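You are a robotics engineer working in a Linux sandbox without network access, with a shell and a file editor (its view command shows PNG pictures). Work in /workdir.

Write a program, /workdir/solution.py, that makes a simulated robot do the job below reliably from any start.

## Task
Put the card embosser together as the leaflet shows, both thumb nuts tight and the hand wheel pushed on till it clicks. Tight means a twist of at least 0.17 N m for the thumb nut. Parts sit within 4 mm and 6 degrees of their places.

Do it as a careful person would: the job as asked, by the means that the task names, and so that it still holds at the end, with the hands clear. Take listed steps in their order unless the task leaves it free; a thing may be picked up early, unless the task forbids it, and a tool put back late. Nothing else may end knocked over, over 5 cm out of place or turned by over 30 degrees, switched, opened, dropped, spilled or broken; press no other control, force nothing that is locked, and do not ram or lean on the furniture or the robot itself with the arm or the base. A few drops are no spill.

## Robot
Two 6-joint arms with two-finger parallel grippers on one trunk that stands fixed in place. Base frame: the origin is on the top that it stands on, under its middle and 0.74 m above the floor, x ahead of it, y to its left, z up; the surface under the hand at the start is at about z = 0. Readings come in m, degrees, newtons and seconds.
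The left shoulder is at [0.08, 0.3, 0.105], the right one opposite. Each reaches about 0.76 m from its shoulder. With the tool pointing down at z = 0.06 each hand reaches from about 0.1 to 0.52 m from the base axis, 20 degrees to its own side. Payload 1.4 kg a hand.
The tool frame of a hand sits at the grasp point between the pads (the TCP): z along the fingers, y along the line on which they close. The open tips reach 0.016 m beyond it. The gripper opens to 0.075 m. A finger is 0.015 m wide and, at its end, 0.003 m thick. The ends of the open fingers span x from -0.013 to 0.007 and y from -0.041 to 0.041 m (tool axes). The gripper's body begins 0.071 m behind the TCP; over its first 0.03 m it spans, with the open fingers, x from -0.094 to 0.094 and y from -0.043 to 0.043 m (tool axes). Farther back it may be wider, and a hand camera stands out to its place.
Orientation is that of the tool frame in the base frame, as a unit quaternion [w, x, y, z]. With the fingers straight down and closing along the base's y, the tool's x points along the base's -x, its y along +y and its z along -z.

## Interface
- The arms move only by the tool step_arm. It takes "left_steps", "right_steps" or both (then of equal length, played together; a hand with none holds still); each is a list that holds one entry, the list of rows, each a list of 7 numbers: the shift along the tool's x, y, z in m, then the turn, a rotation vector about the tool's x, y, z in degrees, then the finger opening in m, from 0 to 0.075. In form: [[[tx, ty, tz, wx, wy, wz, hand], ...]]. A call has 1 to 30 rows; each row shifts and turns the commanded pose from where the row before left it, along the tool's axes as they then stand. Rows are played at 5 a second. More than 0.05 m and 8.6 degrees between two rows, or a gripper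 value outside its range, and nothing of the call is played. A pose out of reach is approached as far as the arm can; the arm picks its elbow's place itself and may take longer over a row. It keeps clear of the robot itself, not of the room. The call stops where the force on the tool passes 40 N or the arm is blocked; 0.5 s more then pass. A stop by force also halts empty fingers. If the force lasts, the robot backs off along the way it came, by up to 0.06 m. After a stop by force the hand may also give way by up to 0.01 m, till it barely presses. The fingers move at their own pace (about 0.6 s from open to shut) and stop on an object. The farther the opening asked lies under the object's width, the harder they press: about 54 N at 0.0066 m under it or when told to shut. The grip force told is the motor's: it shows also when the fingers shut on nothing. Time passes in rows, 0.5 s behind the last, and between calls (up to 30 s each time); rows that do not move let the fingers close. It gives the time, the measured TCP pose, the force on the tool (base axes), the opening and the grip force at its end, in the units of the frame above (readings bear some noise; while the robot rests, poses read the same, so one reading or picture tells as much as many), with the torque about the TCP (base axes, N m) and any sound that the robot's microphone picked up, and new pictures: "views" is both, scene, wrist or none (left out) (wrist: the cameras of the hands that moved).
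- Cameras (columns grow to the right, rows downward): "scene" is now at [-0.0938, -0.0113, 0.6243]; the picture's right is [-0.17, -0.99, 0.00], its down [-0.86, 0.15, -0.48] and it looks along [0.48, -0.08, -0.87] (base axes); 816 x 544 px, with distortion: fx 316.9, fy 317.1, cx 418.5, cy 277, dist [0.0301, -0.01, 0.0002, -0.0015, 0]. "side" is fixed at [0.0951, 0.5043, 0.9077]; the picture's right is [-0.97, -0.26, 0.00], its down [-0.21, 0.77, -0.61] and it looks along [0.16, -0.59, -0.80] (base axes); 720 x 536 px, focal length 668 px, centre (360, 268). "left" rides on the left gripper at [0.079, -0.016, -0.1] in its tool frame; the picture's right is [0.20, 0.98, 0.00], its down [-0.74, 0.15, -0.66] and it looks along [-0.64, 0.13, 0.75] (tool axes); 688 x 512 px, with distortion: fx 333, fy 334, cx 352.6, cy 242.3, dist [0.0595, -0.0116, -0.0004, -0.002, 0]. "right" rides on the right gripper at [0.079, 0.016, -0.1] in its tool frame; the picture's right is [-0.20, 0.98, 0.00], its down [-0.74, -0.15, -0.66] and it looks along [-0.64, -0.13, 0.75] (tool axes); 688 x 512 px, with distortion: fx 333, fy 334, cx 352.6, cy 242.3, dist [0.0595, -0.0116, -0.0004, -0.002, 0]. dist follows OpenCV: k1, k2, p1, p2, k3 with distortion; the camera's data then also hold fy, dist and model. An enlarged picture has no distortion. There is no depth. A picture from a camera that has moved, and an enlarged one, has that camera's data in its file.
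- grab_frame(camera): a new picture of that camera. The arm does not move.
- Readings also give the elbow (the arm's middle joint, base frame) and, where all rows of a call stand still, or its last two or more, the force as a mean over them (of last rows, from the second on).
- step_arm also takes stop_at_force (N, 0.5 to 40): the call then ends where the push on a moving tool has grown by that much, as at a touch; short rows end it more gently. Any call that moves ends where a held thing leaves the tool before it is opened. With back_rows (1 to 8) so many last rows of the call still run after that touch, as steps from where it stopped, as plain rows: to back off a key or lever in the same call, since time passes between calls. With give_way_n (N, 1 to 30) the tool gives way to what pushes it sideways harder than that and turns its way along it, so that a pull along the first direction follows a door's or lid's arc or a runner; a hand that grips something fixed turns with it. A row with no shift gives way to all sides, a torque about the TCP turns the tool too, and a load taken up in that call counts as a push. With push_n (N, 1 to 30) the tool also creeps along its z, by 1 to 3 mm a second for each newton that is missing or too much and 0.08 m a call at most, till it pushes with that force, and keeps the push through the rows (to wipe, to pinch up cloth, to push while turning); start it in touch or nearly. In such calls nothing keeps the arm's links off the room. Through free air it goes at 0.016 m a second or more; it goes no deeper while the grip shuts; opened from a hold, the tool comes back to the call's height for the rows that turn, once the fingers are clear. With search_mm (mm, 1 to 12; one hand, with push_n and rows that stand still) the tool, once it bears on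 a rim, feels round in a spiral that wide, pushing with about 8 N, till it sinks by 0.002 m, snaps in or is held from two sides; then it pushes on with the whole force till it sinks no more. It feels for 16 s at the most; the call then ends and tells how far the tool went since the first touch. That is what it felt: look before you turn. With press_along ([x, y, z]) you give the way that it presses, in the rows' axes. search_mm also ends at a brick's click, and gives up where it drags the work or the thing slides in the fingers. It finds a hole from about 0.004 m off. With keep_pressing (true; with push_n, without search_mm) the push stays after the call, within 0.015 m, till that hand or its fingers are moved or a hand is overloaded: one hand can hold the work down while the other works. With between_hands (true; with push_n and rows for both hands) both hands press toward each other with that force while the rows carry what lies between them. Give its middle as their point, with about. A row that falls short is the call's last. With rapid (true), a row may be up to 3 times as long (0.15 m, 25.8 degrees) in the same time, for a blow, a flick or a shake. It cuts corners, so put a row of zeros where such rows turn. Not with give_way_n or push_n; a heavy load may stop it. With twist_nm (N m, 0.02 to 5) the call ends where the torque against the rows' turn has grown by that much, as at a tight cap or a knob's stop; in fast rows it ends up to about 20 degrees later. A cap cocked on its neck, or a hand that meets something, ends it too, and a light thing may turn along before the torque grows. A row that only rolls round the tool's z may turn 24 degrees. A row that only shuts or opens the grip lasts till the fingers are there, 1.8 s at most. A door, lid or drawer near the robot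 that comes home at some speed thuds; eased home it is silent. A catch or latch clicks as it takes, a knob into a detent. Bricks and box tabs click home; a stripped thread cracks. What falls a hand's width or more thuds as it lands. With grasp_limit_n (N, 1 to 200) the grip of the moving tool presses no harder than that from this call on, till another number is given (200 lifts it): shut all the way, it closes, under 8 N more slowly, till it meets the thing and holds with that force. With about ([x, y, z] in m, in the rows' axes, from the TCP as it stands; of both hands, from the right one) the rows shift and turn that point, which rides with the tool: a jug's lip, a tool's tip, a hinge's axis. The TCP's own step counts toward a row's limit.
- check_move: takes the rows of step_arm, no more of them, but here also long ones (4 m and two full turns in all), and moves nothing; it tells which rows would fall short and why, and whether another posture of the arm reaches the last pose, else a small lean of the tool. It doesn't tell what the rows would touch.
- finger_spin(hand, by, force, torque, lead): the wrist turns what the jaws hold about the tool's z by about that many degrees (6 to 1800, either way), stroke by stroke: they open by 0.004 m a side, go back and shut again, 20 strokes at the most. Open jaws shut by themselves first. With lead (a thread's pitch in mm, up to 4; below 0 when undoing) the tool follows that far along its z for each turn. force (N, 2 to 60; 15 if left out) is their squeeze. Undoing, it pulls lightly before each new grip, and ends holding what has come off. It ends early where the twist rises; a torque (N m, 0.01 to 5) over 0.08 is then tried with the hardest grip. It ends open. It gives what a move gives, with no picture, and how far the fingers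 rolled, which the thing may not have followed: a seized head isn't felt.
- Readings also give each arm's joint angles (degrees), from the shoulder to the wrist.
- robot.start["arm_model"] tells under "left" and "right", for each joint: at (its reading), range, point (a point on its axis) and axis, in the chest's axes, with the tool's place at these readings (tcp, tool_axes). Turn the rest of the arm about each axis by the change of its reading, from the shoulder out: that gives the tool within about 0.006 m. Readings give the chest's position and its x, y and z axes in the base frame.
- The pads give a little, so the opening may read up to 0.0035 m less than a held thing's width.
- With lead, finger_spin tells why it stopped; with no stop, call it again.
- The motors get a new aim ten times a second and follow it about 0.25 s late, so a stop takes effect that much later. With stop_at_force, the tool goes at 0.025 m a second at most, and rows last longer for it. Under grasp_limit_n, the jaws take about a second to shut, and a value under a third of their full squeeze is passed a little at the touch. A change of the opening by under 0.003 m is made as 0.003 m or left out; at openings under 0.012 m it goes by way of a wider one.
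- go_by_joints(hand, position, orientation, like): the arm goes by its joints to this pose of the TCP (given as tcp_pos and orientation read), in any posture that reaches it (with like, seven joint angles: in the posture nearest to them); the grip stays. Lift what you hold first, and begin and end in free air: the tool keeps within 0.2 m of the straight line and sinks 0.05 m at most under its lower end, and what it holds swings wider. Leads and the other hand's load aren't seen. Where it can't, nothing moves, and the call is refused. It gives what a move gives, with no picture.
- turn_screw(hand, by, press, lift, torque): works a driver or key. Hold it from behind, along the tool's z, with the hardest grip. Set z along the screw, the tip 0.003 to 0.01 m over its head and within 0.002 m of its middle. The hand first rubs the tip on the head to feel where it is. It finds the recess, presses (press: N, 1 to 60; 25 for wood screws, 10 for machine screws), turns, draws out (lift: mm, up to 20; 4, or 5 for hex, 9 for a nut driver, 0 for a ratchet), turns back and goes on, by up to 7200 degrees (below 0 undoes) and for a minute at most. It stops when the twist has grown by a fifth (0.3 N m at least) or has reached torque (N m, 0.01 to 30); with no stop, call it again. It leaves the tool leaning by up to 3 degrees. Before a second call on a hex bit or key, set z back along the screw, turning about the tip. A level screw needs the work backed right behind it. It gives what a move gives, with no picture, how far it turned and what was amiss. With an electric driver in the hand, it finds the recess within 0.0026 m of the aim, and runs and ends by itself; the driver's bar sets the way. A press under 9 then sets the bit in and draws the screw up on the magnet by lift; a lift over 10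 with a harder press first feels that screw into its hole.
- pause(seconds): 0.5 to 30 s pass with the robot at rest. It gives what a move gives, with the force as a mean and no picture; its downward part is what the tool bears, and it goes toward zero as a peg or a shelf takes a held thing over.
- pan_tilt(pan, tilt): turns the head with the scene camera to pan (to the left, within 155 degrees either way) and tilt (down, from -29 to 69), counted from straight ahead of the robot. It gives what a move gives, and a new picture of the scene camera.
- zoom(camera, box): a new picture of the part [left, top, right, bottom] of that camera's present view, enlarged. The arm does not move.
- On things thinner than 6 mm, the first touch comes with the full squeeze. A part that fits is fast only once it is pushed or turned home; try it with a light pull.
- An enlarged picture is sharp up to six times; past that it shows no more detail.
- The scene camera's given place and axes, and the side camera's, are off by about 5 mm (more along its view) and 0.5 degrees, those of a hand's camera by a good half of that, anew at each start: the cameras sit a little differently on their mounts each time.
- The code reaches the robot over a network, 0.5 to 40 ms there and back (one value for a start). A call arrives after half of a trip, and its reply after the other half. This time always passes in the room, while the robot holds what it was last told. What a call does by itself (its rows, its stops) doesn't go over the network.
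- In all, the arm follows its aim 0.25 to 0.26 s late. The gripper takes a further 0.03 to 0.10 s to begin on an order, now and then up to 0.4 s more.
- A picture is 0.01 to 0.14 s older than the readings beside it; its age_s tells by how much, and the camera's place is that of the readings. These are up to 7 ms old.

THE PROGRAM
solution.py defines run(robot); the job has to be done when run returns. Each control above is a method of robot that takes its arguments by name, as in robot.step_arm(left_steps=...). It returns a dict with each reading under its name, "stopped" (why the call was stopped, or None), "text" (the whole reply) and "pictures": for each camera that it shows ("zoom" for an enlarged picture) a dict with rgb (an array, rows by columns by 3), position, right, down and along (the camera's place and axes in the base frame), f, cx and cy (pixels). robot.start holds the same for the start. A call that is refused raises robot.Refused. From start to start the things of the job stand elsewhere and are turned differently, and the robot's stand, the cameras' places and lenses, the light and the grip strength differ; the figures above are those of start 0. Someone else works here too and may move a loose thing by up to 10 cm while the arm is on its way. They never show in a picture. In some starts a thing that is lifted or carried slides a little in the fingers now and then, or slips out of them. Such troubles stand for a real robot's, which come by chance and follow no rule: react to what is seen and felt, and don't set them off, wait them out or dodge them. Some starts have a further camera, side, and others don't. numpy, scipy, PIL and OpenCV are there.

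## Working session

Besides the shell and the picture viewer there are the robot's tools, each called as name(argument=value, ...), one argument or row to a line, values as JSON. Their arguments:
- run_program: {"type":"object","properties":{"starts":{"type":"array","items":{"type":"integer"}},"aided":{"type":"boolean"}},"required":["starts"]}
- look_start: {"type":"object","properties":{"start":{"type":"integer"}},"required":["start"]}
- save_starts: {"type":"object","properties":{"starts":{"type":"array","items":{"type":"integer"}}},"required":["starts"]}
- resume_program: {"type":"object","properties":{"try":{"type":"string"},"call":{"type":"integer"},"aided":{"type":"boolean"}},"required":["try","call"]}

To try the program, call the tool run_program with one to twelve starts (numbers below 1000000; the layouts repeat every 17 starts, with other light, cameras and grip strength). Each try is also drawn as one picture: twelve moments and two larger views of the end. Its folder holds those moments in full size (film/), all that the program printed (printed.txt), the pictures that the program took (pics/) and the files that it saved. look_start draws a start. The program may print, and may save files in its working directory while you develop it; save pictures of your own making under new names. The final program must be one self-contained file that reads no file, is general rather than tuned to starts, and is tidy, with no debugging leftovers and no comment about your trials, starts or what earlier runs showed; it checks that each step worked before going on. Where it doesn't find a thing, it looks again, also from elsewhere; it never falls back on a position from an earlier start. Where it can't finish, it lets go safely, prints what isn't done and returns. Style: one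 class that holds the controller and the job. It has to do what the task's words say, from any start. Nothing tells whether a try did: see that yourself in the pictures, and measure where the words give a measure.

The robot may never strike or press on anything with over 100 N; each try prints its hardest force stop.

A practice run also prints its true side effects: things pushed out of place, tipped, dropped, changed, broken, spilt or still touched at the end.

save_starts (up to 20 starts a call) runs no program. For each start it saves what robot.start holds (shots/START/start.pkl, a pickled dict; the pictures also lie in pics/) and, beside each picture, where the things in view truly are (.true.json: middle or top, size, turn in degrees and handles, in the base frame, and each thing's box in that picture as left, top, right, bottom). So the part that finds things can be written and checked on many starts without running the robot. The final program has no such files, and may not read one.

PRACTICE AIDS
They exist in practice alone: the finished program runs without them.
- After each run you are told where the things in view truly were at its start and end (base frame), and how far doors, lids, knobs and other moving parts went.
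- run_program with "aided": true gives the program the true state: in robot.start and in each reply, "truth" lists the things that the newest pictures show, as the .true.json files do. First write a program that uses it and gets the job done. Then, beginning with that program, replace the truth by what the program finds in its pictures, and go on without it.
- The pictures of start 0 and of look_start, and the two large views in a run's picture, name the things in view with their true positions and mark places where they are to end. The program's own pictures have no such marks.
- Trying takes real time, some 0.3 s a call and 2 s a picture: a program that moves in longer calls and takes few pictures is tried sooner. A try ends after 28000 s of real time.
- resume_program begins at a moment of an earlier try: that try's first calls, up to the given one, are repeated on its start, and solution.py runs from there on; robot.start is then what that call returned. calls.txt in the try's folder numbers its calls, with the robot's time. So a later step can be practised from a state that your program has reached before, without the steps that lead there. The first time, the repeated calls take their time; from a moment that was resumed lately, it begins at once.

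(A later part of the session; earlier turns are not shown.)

```bash
cd /workdir; wc -l src/*.py; sed -n 1,480p src/c_job.py
```

```text
  450 src/a_lib.py
  244 src/b_arm.py
  975 src/c_job.py
   81 src/z_dev.py
 1750 total


class Assembly:
    """Controls the robot and does the job. LookupError tells that the held part is gone from
    the fingers, RuntimeError that a step can't be done."""

    def __init__(self, robot):
        self.robot, self.reply = robot, robot.start
        self.arm = arm_of(robot.start, 'right')
        self.frame = thing('frame', frame_pieces())
        self.parts = [thing(kind, part_pieces(kind), seat) for kind, seat in STEPS]
        self.room = shape(room_pieces(), 200)
        self.columns = shape([lathe((49, 0), (49, 260), at=self.arm.points[1][:2] / MM, n=12),
                              lathe((55, 0), (55, 600), n=12)], 20)
        self.bulges = [shape([lathe((93, 0), (93, 1))], 30), shape([lathe((38, 0), (38, 62), n=16)], 20),
                       shape([box(70, 110, -5, 37, -128, -94)], 10)]
        self.built, self.site = self.frame, None
        self.hands, self.white, self.held, self.clicked = {}, None, None, False
        self.attempt, self.mishaps = None, []

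    # ------------------------------------------------------------ moving

    def readings(self):
        """The joint readings, sharpened by the finer reading of the TCP."""
        rounded = np.array(self.reply[self.arm.hand + '_joint angles'])[JOINTS] * DEG
        tool, jacobian = chain(self.arm, rounded)
        lever = jacobian[:3]
        miss = self.reply[self.arm.hand + '_tcp_pos'] - tool[:3, 3]
        return rounded + lever.T @ np.linalg.solve(lever @ lever.T + 0.02 * np.eye(3), miss)

    def tool(self):
        return tool_at(self.arm, self.readings())

    def play(self, path, extra=0.0, **options):
        """Sends the joints along a path of wanted readings, with extra angles on top.
        False if the torque or the arm's reach has ended it early."""
        arm = self.arm
        rows = []
        for command in np.clip(np.array(path) + extra - arm.sag, arm.limits[0] + DEG, arm.limits[1] - DEG):
            aim = chain(arm, command)[0]
            whole = difference(aim, arm.aim)
            for left in range(int(max(norm(whole[:3]) / 0.048, norm(whole[3:]) / DEG / 8.4)) + 1, 0, -1):
                step = inverse(arm.aim) @ moved(arm.aim, difference(aim, arm.aim) / left)
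                row = np.r_[step[:3, 3].round(4), (rotation_vector(step) / DEG).round(2)]
                arm.aim = arm.aim @ pose(rotation(row[3:] * DEG), row[:3])
                rows.append([*row.tolist(), float(arm.opening)])
        arm.goal = path[-1]
        for first in range(0, len(rows), 30):
            self.reply = self.robot.step_arm(**{arm.hand + '_steps': [rows[first:first + 30]]}, **options)
            self.clicked |= any(sound in self.reply['text'] for sound in ('snap', 'click'))
            bumped = 'leant on' in self.reply['text'] or (self.reply['stopped'] and 'twist_nm' not in options)
            cut_short = bumped or self.reply['stopped'] or 'as far as the arm can' in self.reply['text']
            lost = self.held and not self.holding()
            if cut_short or lost:
                arm.goal = self.readings()
            if cut_short:
                arm.aim, arm.adrift = chain(arm, arm.goal)[0], True
            if lost:
                raise LookupError(f'the {self.held.kind} has left the fingers')
            if bumped:
                raise RuntimeError('the arm has run into something')
            if cut_short:
                return False
        return True

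    def moor(self):
        """Sets the commanded pose anew, by a move of the joints, if a stop has left it unknown."""
        arm = self.arm
        if arm.adrift:
            aim = chain(arm, arm.goal)[0]
            try:
                self.reply = self.robot.go_by_joints(
                    hand=arm.hand, position=aim[:3, 3].tolist(), like=np.insert(arm.goal / DEG, 2, 0).tolist(),
                    orientation=np.roll(Rotation.from_matrix(aim[:3, :3]).as_quat(), 1).tolist())
            except self.robot.Refused as refusal:
                print('  moor refused',refusal)#DEV
                return
            print('  moored',(self.readings()-arm.goal)/DEG)#DEV
            arm.aim, arm.sag, arm.adrift = aim, np.zeros(6), False

    def follow(self, path, **options):
        """Plays a path, leading each moving joint by what friction holds it back."""
        path = np.array(path)
        speed = np.diff(np.vstack([self.arm.goal, path]), axis=0)
        total = np.abs(speed).sum(0)
        lead = friction(path) * 0.85 * np.sign(speed) * np.minimum(total / (0.6 * DEG), 1)
        return self.play(path, lead, **options)

    def glide(self, target, stride=0.008):
        """Moves the tool along a straight line."""
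        start = tool_at(self.arm, self.arm.goal)
        step = difference(target, start)
        count = int(max(norm(step[:3]) / stride, norm(step[3:]) / DEG / 4)) + 1
        path = [readings_for(self.arm, moved(start, step * (i + 1) / count)) for i in range(count)]
        if min(slack(self.arm, readings) for readings in path) < -1.5:
            raise RuntimeError('the way is out of reach')
        self.follow(path)

    def shake(self, goal, extra=0.0):
        """Shakes the joints out of their friction, ever more gently, so that they rest on goal."""
        swings = np.repeat(np.linspace(1.3, 0.55, 14) * (-1) ** np.arange(14), 2)
        self.play([goal] * 30, extra + np.outer(np.r_[swings, 0, 0], SHAKE * friction(goal)))

    def settle(self, goal=None):
        """Brings the free arm to rest on goal, and learns how it sags there."""
        goal = self.arm.goal if goal is None else goal
        self.moor()
        self.shake(goal)
        self.arm.sag = np.clip(self.arm.sag + 0.7 * (self.readings() - goal), -1.5 * DEG, 1.5 * DEG)

    def set_fingers(self, opening, limit=200):
        self.arm.opening = min(opening, OPEN)
        rows = [[0.0] * 6 + [self.arm.opening]] * 2
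        self.reply = self.robot.step_arm(**{self.arm.hand + '_steps': [rows]}, grasp_limit_n=limit)

    def at_height(self, tool, height):
        """Readings for the tool at a height, drawn outward as far as the elbow and the camera need."""
        outward = unit((tool[:3, 3] - self.arm.points[0]) * (1, 1, 0))
        options = []
        for way in range(0, 80, 8):
            readings = raised(self.arm, shift(outward * way) @ tool, height)
            if readings is not None:
                options.append((self.room_gap(readings, self.arm.opening) - 0.1 * way * MM, way, readings))
                if options[-1][0] > -0.1 * way * MM or options[-1][0] < options[0][0]:
                    break
        return max(options)[2] if options else None

    def ladder(self, readings, height, stride=0.02):
        """Readings from these up to a height."""
        tool = tool_at(self.arm, readings)
        heights = np.linspace(tool[2, 3], height, int((height - tool[2, 3]) / stride + 0.9) + 1)[1:]
        return [readings] + [self.at_height(tool, z) for z in heights]

    def rise(self, millimetres):
        path = self.ladder(self.arm.goal, tool_at(self.arm, self.arm.goal)[2, 3] + millimetres * MM, 0.008)
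        self.follow([readings for readings in path if readings is not None])

    def travel(self, target):
        """Takes the tool to the readings target, over whatever stands in between."""
        arm = self.arm
        if target is None:
            raise RuntimeError('the way is out of reach')
        self.moor()

        def gaps(path):
            return np.min([(self.clearance(step, arm.opening), self.room_gap(step, arm.opening)) for step in path], 0)

        need = np.minimum((0.018, 0.006), gaps([arm.goal, target]) - 0.002)
        low = max(tool_at(arm, end)[2, 3] for end in (arm.goal, target))
        best = Record(margin=-np.inf, stops=None)
        for height in np.arange(low, max(low, 0.26) + 0.01, 0.02):
            up, down = self.ladder(arm.goal, height), self.ladder(target, height)
            if any(readings is None for readings in up + down):
                continue
            over = between(arm, up[-1], down[-1])
            if len(over) <= 3 or min(self.lowest(readings) for readings in over) > 0.07:
                gap = gaps(over)
                if (gap > np.minimum(need, 0) - 0.002).all() and (gap - need).min() > best.margin:
                    best = Record(margin=(gap - need).min(), stops=up + down[::-1])
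                if best.margin > 0:
                    break
        if best.stops is None:
            raise RuntimeError('there is no clear way')
        self.follow([step for a, b in zip(best.stops, best.stops[1:]) for step in between(arm, a, b)])

    def hover(self, tool, millimetres=0):
        self.travel(self.at_height(tool, tool[2, 3] + millimetres * MM))

    # ------------------------------------------------------------ room to move

    def hand(self, opening):
        key = round(opening / MM)
        if key not in self.hands:
            self.hands[key] = shape(hand_pieces(key * MM), 3)
        return self.hands[key]

    def standing(self, without=None):
        """The models and poses of the things whose places are known."""
        return [(item.coarse, item.pose) for item in [self.frame] + self.parts
                if item.pose is not None and item is not self.held and item is not without]

    def carried(self, tool, opening):
        load = [(self.held.coarse, tool @ self.held.grip)] if self.held else []
        return [(self.hand(opening), tool)] + load

    def lowest(self, readings):
        movers = self.carried(tool_at(self.arm, readings), self.arm.opening)
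        return min(apply(at, model.probes)[:, 2].min() for model, at in movers)

    def clearance(self, readings, opening, loaded=True, without=None):
        """The gap that the hand and its load leave to the frame and the parts."""
        return least_gap(self.carried(tool_at(self.arm, readings), opening)[:1 + loaded], self.standing(without))

    def room_gap(self, readings, opening, loaded=True):
        """The gap that the arm and its load leave to the room and to the robot's columns."""
        gap = least_gap(self.carried(chain(self.arm, readings)[0], opening)[:1 + loaded], [(self.columns, np.eye(4))])
        if self.site is None:
            return gap
        tool = tool_at(self.arm, readings)
        movers = self.carried(tool, opening)[:1 + loaded]
        movers += zip(self.bulges, [*elbow_and_motor(self.arm, readings), tool])
        return min(gap, least_gap(movers, [(self.room, self.site)]))

    def ease(self, tools, opening, without=None):
        """How comfortably the empty hand takes these poses, in degrees or mm to spare.
        Poses like those that have led to trouble count less."""
        if apply(tools[0], self.hand(opening).probes)[:, 2].min() < -0.004:
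            return -99.0
        postures = [readings_for(self.arm, tool) for tool in tools]
        least = min(4.0, *[slack(self.arm, readings) for readings in postures])
        for readings in postures:
            if least > -8:
                least = min(least, self.room_gap(readings, opening, False) / MM / 2,
                            self.clearance(readings, opening, False, without) / MM)
        return least - 1.2 * sum(near(tools[0], failed, 15, 9) for failed in self.mishaps)

    # ------------------------------------------------------------ seeing

    def look(self, points=None):
        """A picture from the wrist camera, enlarged to take in the points."""
        lens = self.arm.lens
        middle, half = lens.size / 2, lens.size / 2
        lens.eye = self.tool() @ self.arm.mount
        if points is not None:
            pixels = np.clip(project(lens, np.array(points)), 0, lens.size)
            half = half * np.clip((np.ptp(pixels, axis=0) / lens.size).max() * 1.1, 0.25, 1)
            middle = np.clip((pixels.min(0) + pixels.max(0)) / 2, half, lens.size - half)
        corners = np.r_[middle - half, middle + half].round().astype(int).tolist()
        shot = self.robot.zoom(camera=self.arm.hand, box=corners)['pictures']['zoom']
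        return picture(shot, lens.eye, self.white)

    def around(self, item, margin):
        """Points that span a thing and a margin in mm round it."""
        at = item.pose if item is not self.held else self.tool() @ item.grip
        return (apply(at, item.coarse.probes)[:, None] + np.vstack([np.eye(3), -np.eye(3)]) * margin * MM).reshape(-1, 3)

    def blockers(self, item):
        """What may hide a thing from the camera."""
        hand = self.carried(self.tool(), self.reply[self.arm.hand + '_opening'])
        return hand[:1 if item is self.held else 2] + self.standing(item)

    def measure(self, pic, item, at, firmness, reach=12, across=Z, expected=None):
        """Fits a thing that should lie within reach mm of a pose. None if it isn't there."""
        blockers = self.blockers(self.frame if item is self.built else item)
        pixels = reach * MM * pic.f / norm(apply(at, item.model.middle) - pic.eye[:3, 3])
        colour = item.kind if item.kind != 'frame' else None
        guess = slide(pic, colour, item.model, at, pixels, blockers, 2 if pixels < 50 else 4, across).pose
        starts = [at, guess] + [guess @ shift(0, y, 0) for y in (-4, 4) if item.kind.endswith('roller')]
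        spin = np.r_[0, 0, 0, at[:3, :3] @ item.spin]
        best = max((fit(pic, item.model, start, firmness + 1e7 * np.outer(spin, spin), blockers,
                        at if expected is None else expected) for start in starts), key=lambda found: found.match)
        best.colour = colour_share(pic, item.kind, item.model, best.pose, blockers)
        tinted = best.colour > (0.25 if best.match > 0.75 else 0.5)
        return best if best.match > 0.6 and (tinted or not colour or item is self.held) else None

    def check_ends(self, pic, part):
        """Turns the rubber roller's pose round if its long stub has shown more at the other end."""
        if part.kind == 'rubber roller' and part.pose is not None:
            stub = shape([lathe((4, 73), (4, 87), (2, 90), axis=1)], 0.5)
            blockers, turned = self.blockers(part) + [(part.coarse, part.pose)], part.pose @ turn(Z, 180)
            for side, at in ((1, part.pose), (-1, turned)):
                found = fit(pic, stub, at, belief(1, 0.1), blockers, widths=(2.5, 1.5, 1))
                part.votes += side * found.share * (found.match - 0.45)
            print('  votes %.2f'%part.votes)#DEV
            if part.votes < 0:
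                part.pose, part.votes = turned, -part.votes

    def search(self, pic, item, attitudes, step=0.04, spots=None):
        """Looks for a thing round some spots, or all over the picture's part of the work area."""
        blockers = self.blockers(item)
        colour = cv2.integral(painted(pic, item.kind))
        guesses = []
        for x, y in spots or product(np.arange(0.12, 0.56, step), np.arange(-0.48, 0.2, step)):
            spot = apply(pose(place=(x, y, 0)) @ attitudes[0], item.model.middle)
            pixel, scale = project(pic, spot), pic.f / norm(spot - pic.eye[:3, 3])
            (left, top), (right, bottom) = np.clip(
                [pixel - step * scale, pixel + step * scale], 0, pic.size).astype(int)
            area = colour[bottom, right] - colour[top, right] - colour[bottom, left] + colour[top, left]
            if in_picture(pic, pixel) and area > (0.01 * scale) ** 2:
                reach, level = 16 * np.ceil(0.65 * step * scale / 16), 2 if small(item) and not spots else 4
                guesses += [slide(pic, item.kind, item.coarse, pose(place=(x, y, 0)) @ attitude, reach,
                                  blockers[:1], level) for attitude in attitudes]
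        guesses.sort(key=lambda guess: -guess.score * min(guess.share + 0.3, 1))
        likely = (guess for guess in guesses if guess.share > 0.4 and self.vacant(pic, item, guess.pose))
        firmness = belief(10, 10) if spots else belief((10, 10, 4), (2, 2, 8))
        fits = [self.measure(pic, item, guess.pose, firmness, 4) for guess in islice(likely, 16 if spots else 8)]
        fits = [found for found in fits if found and min(found.match, found.colour) > 0.7 and found.share > 0.45
                and self.vacant(pic, item, found.pose)]
        return max(fits, key=lambda found: found.evidence, default=None)

    def vacant(self, pic, item, at):
        """Whether a thing could lie there: in the room, not within another, and not just in front
        of another of its colour, which would then be what the picture shows."""
        if self.frame.pose is None:
            return True
        x, y, _ = apply(inverse(self.site) @ at, item.model.middle)
        behind = apply(at, item.model.inside)
        behind += unit(behind - pic.eye[:3, 3]) * 0.025
        return (x < 0.16 and y > -0.435 and least_gap([(item.coarse, at)], self.standing(item), 0) > -0.0035
                and all(hidden(pic, behind, other.coarse, other.pose).mean() < 0.5 for other in self.parts
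                        if other is not item and other.pose is not None and COLOURS[other.kind] == COLOURS[item.kind]))

    def view_of(self, point, yaw, height=0.17):
        """Readings from which the camera has the point well in view."""
        hinge = unit(np.cross(point - self.arm.points[0], Z))
        sight = self.arm.mount[:3, :3] @ (0, -0.36, 1)
        for lean in range(0, 60, 3):
            axes = (turn(hinge, lean) @ turn(Z, yaw) @ turn(Y, 180))[:3, :3]
            eye, way = axes @ self.arm.mount[:3, 3], axes @ sight
            tool = pose(axes, point - eye - way * (point[2] - eye[2] - height) / way[2])
            readings = readings_for(self.arm, tool)
            if slack(self.arm, readings) > 0 and min(self.clearance(readings, self.arm.opening),
                                                     self.room_gap(readings, self.arm.opening)) > 0.008:
                return readings
        return None

    def see_frame(self, pic, reach=10, firmness=belief(3, 0.7)):
        """Brings the frame's pose, and that of the parts in it, up to date."""
        found = self.measure(pic, self.built, self.frame.pose, firmness, reach, pic.eye[:3, 2], self.site)
        if found:
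            self.frame.pose = found.pose
            for part in self.parts:
                if part.fitted is not None:
                    part.pose = found.pose @ part.fitted
        return found

    def view_frame(self):
        self.arm.opening = 0.0
        self.travel(self.view_of(apply(self.site, np.array([-25, 0, 45]) * MM), -40, 0.16))

    def take_landmark(self, part):
        """Measures a fitted part well, so that it can stand in for the frame where that is hidden."""
        self.view_frame()
        pic = self.look()
        for _ in range(3):
            self.built = thing('frame', frame_pieces() + [
                placed(piece, other.fitted) for other in self.parts
                if other.kind in LANDMARKS and other.fitted is not None for piece in part_pieces(other.kind)])
            self.see_frame(pic)
            found = self.measure(pic, part, part.pose, belief((2, 2, 0.02), (0.01, 0.01, 2), self.frame.pose), 3)
            print('  landmark',self.robot.n,found and ('%.2f'%found.match,fmt(inverse(self.seated(part))@found.pose)),fmt(self.frame.pose))#DEV
            if found:
                part.fitted = inverse(self.frame.pose) @ found.pose

    def see_stud(self, nut):
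        """Finds just where the nut's stud stands, since the bridge plate has play on it."""
        stud = shape([lathe((3, 0.5), (3, 10.5), (2, 11.5), n=16)], 0.4)
        pic = self.look(apply(self.seated(nut), np.vstack([np.eye(3), -np.eye(3)]) * 0.04))
        self.see_frame(pic)
        at = self.frame.pose @ nut.seat
        found = fit(pic, stud, at, belief((1, 1, 0.02), 0.01, at), self.blockers(self.frame), widths=(3, 2, 1.5, 1))
        print('  stud',self.robot.n,'%.2f %.2f'%(found.match,found.share),fmt(inverse(at)@found.pose))#DEV
        pic.items.append((stud,found.pose,True,self.blockers(self.frame)))#DEV
        if found.match > 0.6 and near(found.pose, at, 2, 1):
            nut.seat = inverse(self.frame.pose) @ found.pose

    # ------------------------------------------------------------ getting to know the place

    def park_left_arm(self):
        """Takes the idle hand up and aside, out of the right arm's way."""
        w, x, y, z = self.reply['left_orientation']
        step = Rotation.from_quat([x, y, z, w]).inv().apply([-0.012, 0.02, 0.008])
        self.reply = self.robot.step_arm(left_steps=[[[*step.tolist(), 0, 0, 0, OPEN]] * 5])

    def align_camera(self, pic):
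        """Finds how the camera really sits, from where the fingers show."""
        outline, tool = finger_outline(self.reply[self.arm.hand + '_opening']), self.tool()
        guess = slide(pic, None, outline, tool, 24, across=pic.eye[:3, 2])
        found = fit(pic, outline, guess.pose, belief(5, 0.15), expected=tool)
        return inverse(found.pose) @ pic.eye if found.match > 0.85 else None

    def find_frame(self):
        for point, yaw in (((0.33, -0.04, 0.03), -60), ((0.36, -0.08, 0.03), 10), ((0.33, 0.06, 0.03), 40),
                           ((0.33, -0.2, 0.03), -60)):
            self.travel(self.view_of(np.array(point), yaw, 0.2))
            pic = self.look()
            self.white = pic.white
            found = self.search(pic, self.frame, [turn(Z, angle) for angle in (0, -7, 7, -14, 14)], 0.05)
            if found:
                self.frame.pose = self.site = found.pose
                return
        raise RuntimeError("the frame isn't to be seen")

    def calibrate(self):
        """Views the frame, which stands level on the table, from several sides, and works out
        the camera's mount and the errors of the joint readings from that."""
        arm, views, mounts = self.arm, [], []
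        for x, y, yaw, height in ((30, -20, -55, 0.17), (30, 50, 0, 0.2), (-30, 20, 100, 0.17), (-50, -50, 50, 0.17),
                                  (-10, -60, -10, 0.17)):
            target = self.view_of(apply(self.frame.pose, np.array([x, y, 40]) * MM), yaw, height)
            if target is None:
                continue
            self.travel(target)
            pic = self.look()
            mounts.append(self.align_camera(pic))
            if self.see_frame(pic, 25, belief(15, 5)):
                views.append((self.readings(), inverse(self.frame.pose) @ pic.eye))
        mounts = [difference(mount, arm.mount) for mount in mounts if mount is not None]
        if len(views) < 2 or not mounts:
            raise RuntimeError("the camera can't be calibrated")
        arm.mount = moved(arm.mount, np.median(mounts, axis=0))
        start = pose(place=self.frame.pose[:3, 3] * (1, 1, 0))

        def misses(x):
            frame = moved(start, np.r_[x[6:9], 0, 0, x[9]])
            errors = [difference(frame @ eye, chain(arm, readings + x[:6])[0] @ arm.mount) for readings, eye in views]
            return np.r_[(errors / np.repeat([1.2 * MM, 0.3 * DEG], 3)).ravel(),
                         x[:6] / (np.array([1, 1, 1, 1.5, 2, 3]) * DEG), x[8] / MM]

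        x = least_squares(misses, np.zeros(10), x_scale=0.01).x
        print((misses(x)[:-7].reshape(-1,6)*np.repeat([1.2,.3],3)).round(1))#DEV
        arm.offset = x[:6]
        self.frame.pose = self.site = moved(start, np.r_[x[6:9], 0, 0, x[9]])

    def survey(self, wanted, any_way=False):
        """Looks over the work area, view by view, until the wanted parts are found."""
        self.set_fingers(0.0)
        for x, y, yaw in ((-30, -180, -75), (-50, -290, -75), (60, -230, -20), (-110, -250, -60),
                          (-20, -230, 60), (-90, -60, -50), (0, 80, 50), (70, -60, 20)):
            target = self.view_of(apply(self.site, np.array([x, y, 15]) * MM), yaw)
            if target is None:
                continue
            self.travel(target)
            pic = self.look()
            for part in sorted(self.parts, key=lambda part: -part.model.radius):
                if part.pose is None:
                    found = self.search(pic, part, attitudes_of(part, any_way))
                    part.pose, part.votes = found and levelled(part, found.pose), 0.0
                    self.check_ends(pic, part)
                    if found and any_way:
                        self.see_lying(part, 20, 8, doubt=True)
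            if all(part.pose is not None for part in wanted):
                return

    # ------------------------------------------------------------ choosing a grip

    def seated(self, part, back=0.0, twin=None):
        """The part's pose at its seat, or back mm before it."""
        twin = part.twin if twin is None else twin
        return self.frame.pose @ shift(KINDS[part.kind].way * back) @ part.seat @ twin

    @staticmethod
    def easiest(options, ease_with):
        """The easiest of some options, of which the first are preferred, as (ease, option)."""
        best = (-99.0, None)
        for index, option in enumerate(options):
            cost = min(0.1 * index, 1.2)
            if best[0] < 3.5 - cost:
                best = max(best, (ease_with(option) - cost, option), key=lambda pair: pair[0])
        return best

    def ease_at(self, part, tool):
        """How easily the hand comes down on a lying part, leaning no more than keeps it in view."""
        if tool[2, 2] > -np.cos(53 * DEG):
            return -99.0
        return self.ease([shift(0, 0, up) @ tool for up in (0, 14, 30)], KINDS[part.kind].spread[0], part)

    def ease_set_down(self, part, spot, lie, grip):
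        """How easily the part is stood on a spot, in a way of lying or near enough to fall into it."""
        steady, others = KINDS[part.kind].steady, self.standing(part) + [(self.columns, np.eye(4))]
        attitudes = [resting(part, lie @ turn(grip[:3, 1], short)) for short in sorted({0, steady, -steady}, key=abs)]

        def ease_with(at):
            ease = self.ease_at(part, at @ grip)
            return ease if ease > -8 and least_gap([(part.coarse, at)], others) > 0.012 else -99.0

        return self.easiest([spot @ turn(Z, yaw) @ attitude for attitude in attitudes
                             for yaw in sorted(range(-180, 180, 30), key=abs)], ease_with)

    def ease_seated(self, part, grip):
        kind = KINDS[part.kind]

        def ease_with(twin):
            tools = [self.seated(part, back, twin) @ grip for back in (kind.entry + 12, kind.short, kind.entry / 2)]
            ease = self.ease(tools, kind.spread[1], part)
            if part.kind != 'hand wheel' or ease < -20:
                return ease
            goal, seat = readings_for(self.arm, tools[1]), self.seated(part)
            return min(ease, slack(self.arm, goal + bend(self.arm, goal, seat[:3, 3], -seat[:3, 1] * PUSH)) + 2)
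```

```bash
cd /workdir; cat src/b_arm.py; cat mk.sh res.sh; cat src/z_dev.py
```

```text
# ---------------------------------------------------------------- the arm

JOINTS = [0, 1, 3, 4, 5, 6]
STIFFNESS = np.array([80, 80, 80, 10, 10, 10])  # N m per radian
SHAKE = np.array([1, 1, -1, 1, 1, 1])  # joints that swing like this hardly move the tool
TIP = 15.7  # from the TCP to the fingers' ends
OPEN = 0.075


def arm_of(start, hand):
    """The arm's chain and state. offset leads from joint readings to true angles, sag from
    a command to the readings at rest. goal holds the readings wanted, and aim the commanded
    pose, which is known only roughly while the arm is adrift."""
    model, chest = start['arm_model'][hand], np.array(start['chest position'])
    shot = start['pictures'][hand]
    w, x, y, z = start[hand + '_orientation']
    read = pose(Rotation.from_quat([x, y, z, w]).as_matrix(), start[hand + '_tcp_pos'])
    camera = Rotation.from_matrix(np.c_[shot['right'], shot['down'], shot['along']]).as_matrix()
    return Record(
        hand=hand, zero=np.array(model['at'])[JOINTS] * DEG, limits=np.array(model['range'])[JOINTS].T * DEG,
        points=np.array(model['point'])[JOINTS] + chest, axes=unit(np.array(model['axis'])[JOINTS]),
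        home=pose(Rotation.from_matrix(np.transpose(model['tool_axes'])).as_matrix(), model['tcp'] + chest),
        mount=inverse(read) @ pose(camera, shot['position']),
        lens=Record(f=shot['f'], centre=np.array([shot['cx'], shot['cy']]), size=np.array(shot['rgb'].shape[1::-1])),
        offset=np.zeros(6), sag=np.zeros(6), goal=np.array(start[hand + '_joint angles'])[JOINTS] * DEG,
        aim=read, adrift=True, opening=OPEN)


def chain(arm, angles):
    """The tool's pose and its Jacobian."""
    axes, place, lines_ = np.eye(3), np.zeros(3), []
    for axis, point, angle in zip(arm.axes, arm.points, angles - arm.zero):
        lines_.append((axes @ axis, axes @ point + place))
        axes = axes @ rotation(axis * angle)
        place = lines_[-1][1] - axes @ point
    tool = pose(axes, place) @ arm.home
    along, through = np.array(lines_).transpose(1, 0, 2)
    return tool, np.vstack([np.cross(along, tool[:3, 3] - through).T, along.T])


def tool_at(arm, readings):
    return chain(arm, readings + arm.offset)[0]


def elbow_and_motor(arm, readings):
    """The poses of the elbow and of the wrist's motor, which stands out along its z."""
    link = np.eye(4)
    for index, angle in enumerate((readings + arm.offset - arm.zero)[:4]):
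        link = link @ turn(arm.axes[index], angle / DEG, arm.points[index])
        if index == 1:
            elbow = pose(place=apply(link, arm.points[2]))
    return elbow, link @ pose(np.c_[arm.axes[3], np.cross(arm.axes[3], arm.axes[4]), -arm.axes[4]], arm.points[4])


def readings_for(arm, target):
    """The joint readings at which the tool truly has this pose, or None."""
    x, y = target[:2, 3] - arm.points[0][:2]
    angles = arm.zero.copy()
    angles[0] = np.arctan2(y, x)
    angles[5] = (angles[0] - np.arctan2(-target[0, 1], target[1, 1]) + np.pi) % (2 * np.pi) - np.pi
    for _ in range(25):
        tool, jacobian = chain(arm, angles)
        error = difference(target, tool)
        if np.abs(error).max() < 1e-5:
            return angles - arm.offset
        step = np.linalg.solve(jacobian.T @ jacobian + 1e-6 * np.eye(6), jacobian.T @ error)
        angles += step * min(1, 0.5 / np.abs(step).max())
    return None


def friction(readings):
    """The lag at which each joint starts to slide. The shoulder's grows as the arm reaches out."""
    shoulder = np.maximum(np.asarray(readings) * np.eye(6)[1], -15 * DEG)
    return np.array([0.5, 0.88, 1.2, 0.95, 1.0, 0.72]) * DEG + 0.015 * shoulder


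def bend(arm, readings, point, force):
    """How far each joint's command has to lead it for the tool to press with a force at a point."""
    tool, jacobian = chain(arm, readings + arm.offset)
    return np.r_[force, np.cross(point - tool[:3, 3], force)] @ jacobian / STIFFNESS


def slack(arm, readings):
    """Degrees between the joints and their limits, beyond what shaking them takes."""
    if readings is None:
        return -99.0
    return min((readings - arm.limits[0]).min(), (arm.limits[1] - readings).min()) / DEG - 2.5


def raised(arm, tool, height):
    """Readings for the tool at another height, leaning outward as far as the wrist needs."""
    tool = pose(tool[:3, :3], [*tool[:2, 3], height])
    hinge = unit(np.cross(tool[:3, 3] - arm.points[0], Z))
    for lean in range(0, 60, 3):
        readings = readings_for(arm, turn(hinge, lean, tool[:3, 3]) @ tool)
        if readings is not None:
            readings[5] = np.clip(readings[5], arm.limits[0, 5] + 2.6 * DEG, arm.limits[1, 5] - 2.6 * DEG)
        if slack(arm, readings) > 0:
            return readings
    return None


def between(arm, start, end, stride=0.025, swing=7.0):
    """Readings in even steps from start, which is left out, to end."""
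    step = difference(tool_at(arm, end), tool_at(arm, start))
    count = max(norm(step[:3]) / stride, norm(step[3:]) / DEG / swing, np.abs(end - start).max() / DEG / swing)
    return list(np.linspace(start, end, int(count) + 2)[1:])


def grasp(yaw, tilt, anchor, depth):
    """A tool pose from above whose fingers reach depth past the anchor."""
    return shift(anchor) @ turn(Z, yaw) @ turn(Y, 180 - tilt) @ shift(0, 0, depth - TIP)


# ---------------------------------------------------------------- the parts

def part_kind(width, spread, entry, play, grips, twins, short=0.0, way=Z, hover=22, spare=(), tumbles=(), steady=0):
    """Sizes in mm. width lies between the fingers and spread is their opening before and after
    the grip. The part first meets the frame entry from its seat, along way, may then be off by
    play (along the frame's axes), and is let go short of the seat. twins are the turns that leave
    it looking the same. The spare grips serve only to move it to a better place or to right it.
    tumbles are the other ways in which it can lie, and it rights itself from steady degrees."""
    def ranked(options):
        return [Record(tool=tool, cost=cost) for tool, cost in sorted(options, key=lambda grip: grip[1])]

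    return Record(width=width * MM, spread=np.array(spread) * MM, entry=entry, way=way, short=short, hover=hover,
                  play=np.array(play) * MM, twins=twins, grips=ranked(grips), spare=ranked(spare),
                  lies=[np.eye(4), *tumbles], steady=steady)


def across(height, depth, places, yaws=(90,)):
    return [(grasp(yaw, tilt, (0, y, height), depth), abs(tilt - 10) / 12 + abs(y - places[0]) / 10)
            for yaw in yaws for tilt in range(-10, 31, 5) for y in places]


def upright(height, depth):
    return [(grasp(0, tilt, (0, 0, height), depth), abs(tilt - 10) / 12) for tilt in range(-25, 31, 5)]


def all_round(anchor, depth, closings):
    """Grips from every side that close along the y axis of one of the given turns."""
    return [(shift(anchor) @ closing @ grasp(0, tilt, (0, 0, 0), depth), 3 + abs((tilt + 45) % 90 - 45) / 90)
            for closing in closings for tilt in range(0, 360, 5)]


def block_kind(height, entry, depth):
    middle = np.array([0, 0, height / 2])
    return part_kind(19.4, (38, 30), entry, (1, 0.3, 9), upright(height - depth, depth),
                     HALF_TURNS + [turn(axis, 180, middle * MM) for axis in (X, Y)], 3,
                     spare=all_round(middle, 1.5, [np.eye(4), turn(Z, 90), turn(X, 90)]),
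                     tumbles=[turn(Y, 90), turn(X, 90)], steady=22)


HALF_TURNS = [turn(Z, 0), turn(Z, 180)]
ROLLS = [turn(Y, angle) for angle in (0, 10, -10)]
KINDS = {
    'feed table': part_kind(46, (66, 56), 8, (1, 1, 9), across(46.5, 9, (0, -10)), HALF_TURNS,
                            spare=all_round((0, 41.5, 24), 5, [turn(axis, a) for axis in (X, Z) for a in (90, -90)]),
                            tumbles=[turn(X, 90), turn(Y, 90), turn(X, 180)], steady=12),
    'rubber roller': part_kind(32, (50, 42), 62, (1.5, 1.5, 9), across(0, 8, (0, -8, -16, 8), (90, -90)), ROLLS),
    'bearing block': block_kind(20, 50, 4.5),
    'fluted roller': part_kind(32, (50, 44), 30, (1.5, 1.5, 9), across(0, 8, (0, -8)),
                               [roll @ half for roll in ROLLS for half in HALF_TURNS]),
    'pressure block': block_kind(18, 18, 4),
    'bridge plate': part_kind(52, (72, 66), 19, (0.6, 0.6, 9), across(4, 6, (-18, -10)), HALF_TURNS),
    'thumb nut': part_kind(24, (42, 36), 11.5, (0.5, 0.5, 9), upright(9.5, 4),
                           [turn(Z, angle) for angle in sorted(range(-180, 180, 15), key=abs)], 3,
                           spare=all_round((0, 0, 7.5), 1, [np.eye(4)]), tumbles=[turn(Y, 90), turn(Y, 180)], steady=9),
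    'hand wheel': part_kind(51, (70, 64), 18, (1.2, 9, 1.6),
                            [(grasp(90, tilt, (0, y, 0), 8), abs(tilt + 10) / 8 + y / 5)
                             for tilt in range(-37, 3, 3) for y in (0, 3)]
                            + [(grasp(-90, tilt, (0, 0, 0), 8), 2) for tilt in range(0, 25, 8)],
                            [turn(Y, angle) for angle in (0, 10, -10, 20, -20, 30, -30, -40, -46, -52, -58,
                                                          *range(60, 300, 30))],
                            way=Y, hover=14, spare=all_round((0, 0, 0), 3, [turn(Z, 90), turn(Z, -90)]),
                            tumbles=[turn(X, 90), turn(X, -90)], steady=8),
}

# The leaflet's steps: each part and its seat in the frame.
STEPS = [
    ('feed table', (-54, 0, 12)),
    ('rubber roller', (0, 0, 44)),
    ('bearing block', (0, -60, 50)), ('bearing block', (0, 60, 50)),
    ('fluted roller', (0, 0, 76)),
    ('pressure block', (0, -60, 82)), ('pressure block', (0, 60, 82)),
    ('bridge plate', (0, 0, 100)),
    ('thumb nut', (-17, -60, 108)), ('thumb nut', (17, 60, 108)),
    ('hand wheel', (0, 81, 44)),
]
SPOTS = [(-145, -35), (-135, -55), (-160, -10), (-145, 20)]  # bare table before the frame
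PUSH = 30  # newtons that the wheel may need
LANDMARKS = ('feed table', 'bridge plate')
KNURLED = ('thumb nut', 'hand wheel')


def thing(kind, pieces, seat=(0, 0, 0)):
    """A thing and what is known of it. A round one has its axis as spin."""
    spin = {'rubber roller': Y, 'fluted roller': Y, 'hand wheel': Y, 'thumb nut': Z}.get(kind, np.zeros(3))
    return Record(kind=kind, model=shape(pieces, rough=0.7 if kind in KNURLED else 0.4), coarse=shape(pieces, 3),
                  seat=shift(seat), spin=spin, pose=None, grip=None, fitted=None, lay=None, gauged=None,
                  twin=np.eye(4), votes=0.0)


def small(item):
    return item.model.radius < 0.04


def likest(part, at, like):
    """Of the poses in which the part looks the same as at one, the nearest to another."""
    at = max((at @ twin for twin in KINDS[part.kind].twins), key=lambda twin: (twin * like)[:3, :3].sum())
    return at @ turn(part.spin, rotation_vector(inverse(at) @ like) @ part.spin / DEG)


def levelled(item, at):
    """The pose in which a thing would rest on a level top, if that is near the given one."""
    up = unit(at[2, :3] * (1, 0, 1)) if item.spin[1] and abs(at[2, 1]) < 0.7 else at[2, :3].round()
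    tilt = np.cross(at[:3, :3] @ up, Z)
    return moved(at, np.r_[0, 0, 0, tilt]) if norm(tilt) < (0.25 if small(item) else 0.11) else at


def resting(item, attitude):
    """The attitude, shifted so that the thing stands on the origin with its middle above it."""
    lowest = apply(attitude, item.coarse.probes)[:, 2].min()
    return pose(place=-np.r_[apply(attitude, item.model.middle)[:2], lowest]) @ attitude


def attitudes_of(part, any_way):
    """The ways in which a part may lie: as it was laid out, or else also tumbled or propped up."""
    lies = KINDS[part.kind].lies if any_way else [np.eye(4)]
    leans = [np.eye(4)] + [turn(axis, 25) for axis in (X, Y) if small(part) and any_way]
    span, attitudes = 180 if len(lies) > 1 or part.kind == 'rubber roller' else 90, []
    for attitude in [resting(part, lean @ lie) for lie in lies for lean in leans]:
        yaws = [0] if abs(attitude[2, :3] @ part.spin) > 0.99 else range(-span, span, 15 if small(part) else 6)
        attitudes += [shift(0, 0, height) @ turn(Z, yaw) @ attitude for yaw in yaws
                      for height in ((13, 2) if part.kind == 'bridge plate' else (4,))]
    return attitudes


def room_pieces():
    """What the hand keeps clear of, from the frame: table, leaflets and the wall at the right."""
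    return [box(-600, 600, -700, 700, -60, 0), box(-600, 600, -700, -429, 0, 600),
            prism([(0, 158), (0, 500), (400, 500), (400, 460)], -500, 700, axis=1)]
#!/bin/sh
# mk.sh [extra.py]: development build; mk.sh final: the program alone
cd /workdir/src
if [ "$1" = final ]; then cat a_lib.py b_arm.py c_job.py > ../solution.py; else cat a_lib.py b_arm.py c_job.py z_dev.py $1 > ../solution.py; fi
python3 -m py_compile ../solution.py
#!/bin/sh
# res.sh RUN CALL [extra.py]
cd /workdir/src
printf "RESUME='/workdir/runs/$1/s%03d.pkl'\n" $2 > /tmp/res.py
[ -n "$3" ] && cat $3 >> /tmp/res.py
../mk.sh /tmp/res.py


# ================= development harness =================
import pickle,time,os,traceback
import builtins
LOG=[]
def print(*a):
    LOG.append(' '.join(map(str,a)))
    if LIVE:
        with open('log.txt','a') as f: f.write(LOG[-1]+'\n')
LIVE=False
np.set_printoptions(precision=2,suppress=True,linewidth=200)
def fmt(T): return '%s %s'%((T[:3,3]/MM).round(1),(rotation_vector(T)/DEG).round(1))
class Proxy:
    def __init__(s,r,n=0): s.r=r;s.start=r.start;s.n=n;s.Refused=r.Refused;s.t=0
    def __getattr__(s,k):
        def f(**kw):
            s.n+=1;r=getattr(s.r,k)(**kw);s.t=r.get('t',s.t)
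            lines=[l for l in r['text'].split('\n') if not l.startswith(('hardest press','stops so far','left_','right_','t:','chest','head','right joints','left joints'))]
            if (r.get('stopped') or [l for l in lines if l.strip() and k!='zoom']): print('  !',s.n,k,r.get('stopped'),' | '.join(lines)[:400])
            if k=='zoom': s.shot=r['pictures']['zoom']
            if 'truth' in r: s.truth=r['truth']
            return r
        return f
class Dev(Assembly):
    def look(s,*a,**k):
        pic=super().look(*a,**k);pic.n=s.robot.n;pic.items=[];s.flush();s.pic=pic;pic.rgb=s.robot.shot['rgb'];pic.blk=s.carried(s.tool(),s.reply[s.arm.hand+'_opening'])[:1]
        pic.state=pickle.dumps(s.state(True));pic.shot=s.robot.shot
        return pic
    def flush(s):
        pic=getattr(s,'pic',None)
        if pic is None: return
        im=pic.rgb[:,:,::-1].copy()
        for sh,T,ok,blk in pic.items:
            k,_=visible(pic,sh,T,blk)
            for u,v in project(pic,apply(T,sh.points[k])): cv2.circle(im,(int(u*16),int(v*16)),7,(0,255,0) if ok else (0,0,255),-1,cv2.LINE_AA,4)
        cv2.imwrite('o%03d.jpg'%pic.n,im,[1,92]);s.pic=None
        pickle.dump((cv2.imencode('.png',pic.rgb)[1],{k:v for k,v in pic.shot.items() if k!='rgb'},pic.state),open('p%03d.pkl'%pic.n,'wb'))
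    def measure(s,pic,item,at,*a,**k):
        f=super().measure(pic,item,at,*a,**k)
        if not getattr(s,'quiet',0):
            pic.items.append((item.model,f.pose if f else at,bool(f),s.blockers(s.frame if item is s.built else item)))
            if VERBOSE or not f: print('   see',pic.n,item.kind,'NONE' if not f else 'match %.2f colour %.2f share %.2f  moved %s %s'%(f.match,f.colour,f.share,((apply(f.pose,item.model.middle)-apply(at,item.model.middle))/MM).round(1),(difference(f.pose,at)[3:]/DEG).round(1)))
        return f
    def search(s,pic,item,*a,**k):
        t=time.time();s.quiet=1;f=super().search(pic,item,*a,**k);s.quiet=0
        if f: pic.items.append((item.model,f.pose,True,s.blockers(item)))
        print('   search',pic.n,item.kind,'%.1fs'%(time.time()-t),f and 'match %.2f colour %.2f share %.2f %s'%(f.match,f.colour,f.share,fmt(f.pose)))
        return f
    def calibrate(s):
        m=s.arm.mount.copy();super().calibrate();print('offset',s.arm.offset/DEG,'mount',fmt(inverse(m)@s.arm.mount),'frame',fmt(s.frame.pose))
    def state(s,light=True):
        strip=lambda p:{k:v for k,v in vars(p).items() if k not in('model','coarse')}
        d={k:v for k,v in vars(s).items() if k not in('robot','built','frame','parts','room','columns','bulges','hands','held','pic','reply')}
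        return dict(d=d,frame=strip(s.frame),parts=[strip(p) for p in s.parts],held=[i for i,p in enumerate(s.parts) if p is s.held],n=s.robot.n,reply={k:v for k,v in s.reply.items() if k not in('pictures','truth')})
    def mark(s,name):
        pickle.dump(s.state(),open('s%03d.pkl'%s.robot.n,'wb'));print('== call',s.robot.n,'t %.0f'%s.robot.t,'real %.0f'%(time.time()-T00),name)
    def restore(s,S):
        vars(s).update(S['d']);s.mishaps=s.mishaps if isinstance(s.mishaps,list) else [];vars(s.frame).update(S['frame']);s.reply=S['reply']
        for p,d in zip(s.parts,S['parts']): vars(p).update(d)
        s.held=s.parts[S['held'][0]] if S['held'] else None
        s.built=thing('frame',frame_pieces()+[placed(q,o.fitted) for o in s.parts if o.kind in LANDMARKS and o.fitted is not None for q in part_pieces(o.kind)])
def revive(S,robot=None):
    start=pickle.load(open('/workdir/shots/1/start.pkl','rb'))
    job=Dev(Record(start=start,n=S['n'],t=0));job.restore(S)
    if robot: job.robot=Proxy(robot,S['n'])
    return job
VERBOSE=0;RESUME=None;T00=time.time()
def run(robot):
    global T00,LIVE;T00=time.time();LIVE=True
    job=revive(pickle.load(open(RESUME,'rb')),robot) if RESUME else Dev(Proxy(robot))
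    try: main(job)
    except Exception as e: print(traceback.format_exc()[-1500:]);builtins.print('EXC',repr(e))
    job.flush();job.mark('end');builtins.print(LOG[-1],'unfitted',[p.kind for p in job.parts if p.fitted is None][:2])
def main(job): job.run()
def peek(job,point,name,cam='scene',half=60):
    r=job.robot.r;job.robot.n+=2
    d=r.grab_frame(camera=cam)['pictures'][cam]
    loc=np.array([d['right'],d['down'],d['along']])@(point-d['position']);u,v=loc[:2]/loc[2]*d['f']+(d['cx'],d['cy'])
    z=r.zoom(camera=cam,box=[int(u-half),int(v-half*.7),int(u+half),int(v+half*.7)])['pictures']['zoom']
    cv2.imwrite(name+'.jpg',z['rgb'][:,:,::-1]);pickle.dump(z,open(name+'.pkl','wb'))
```

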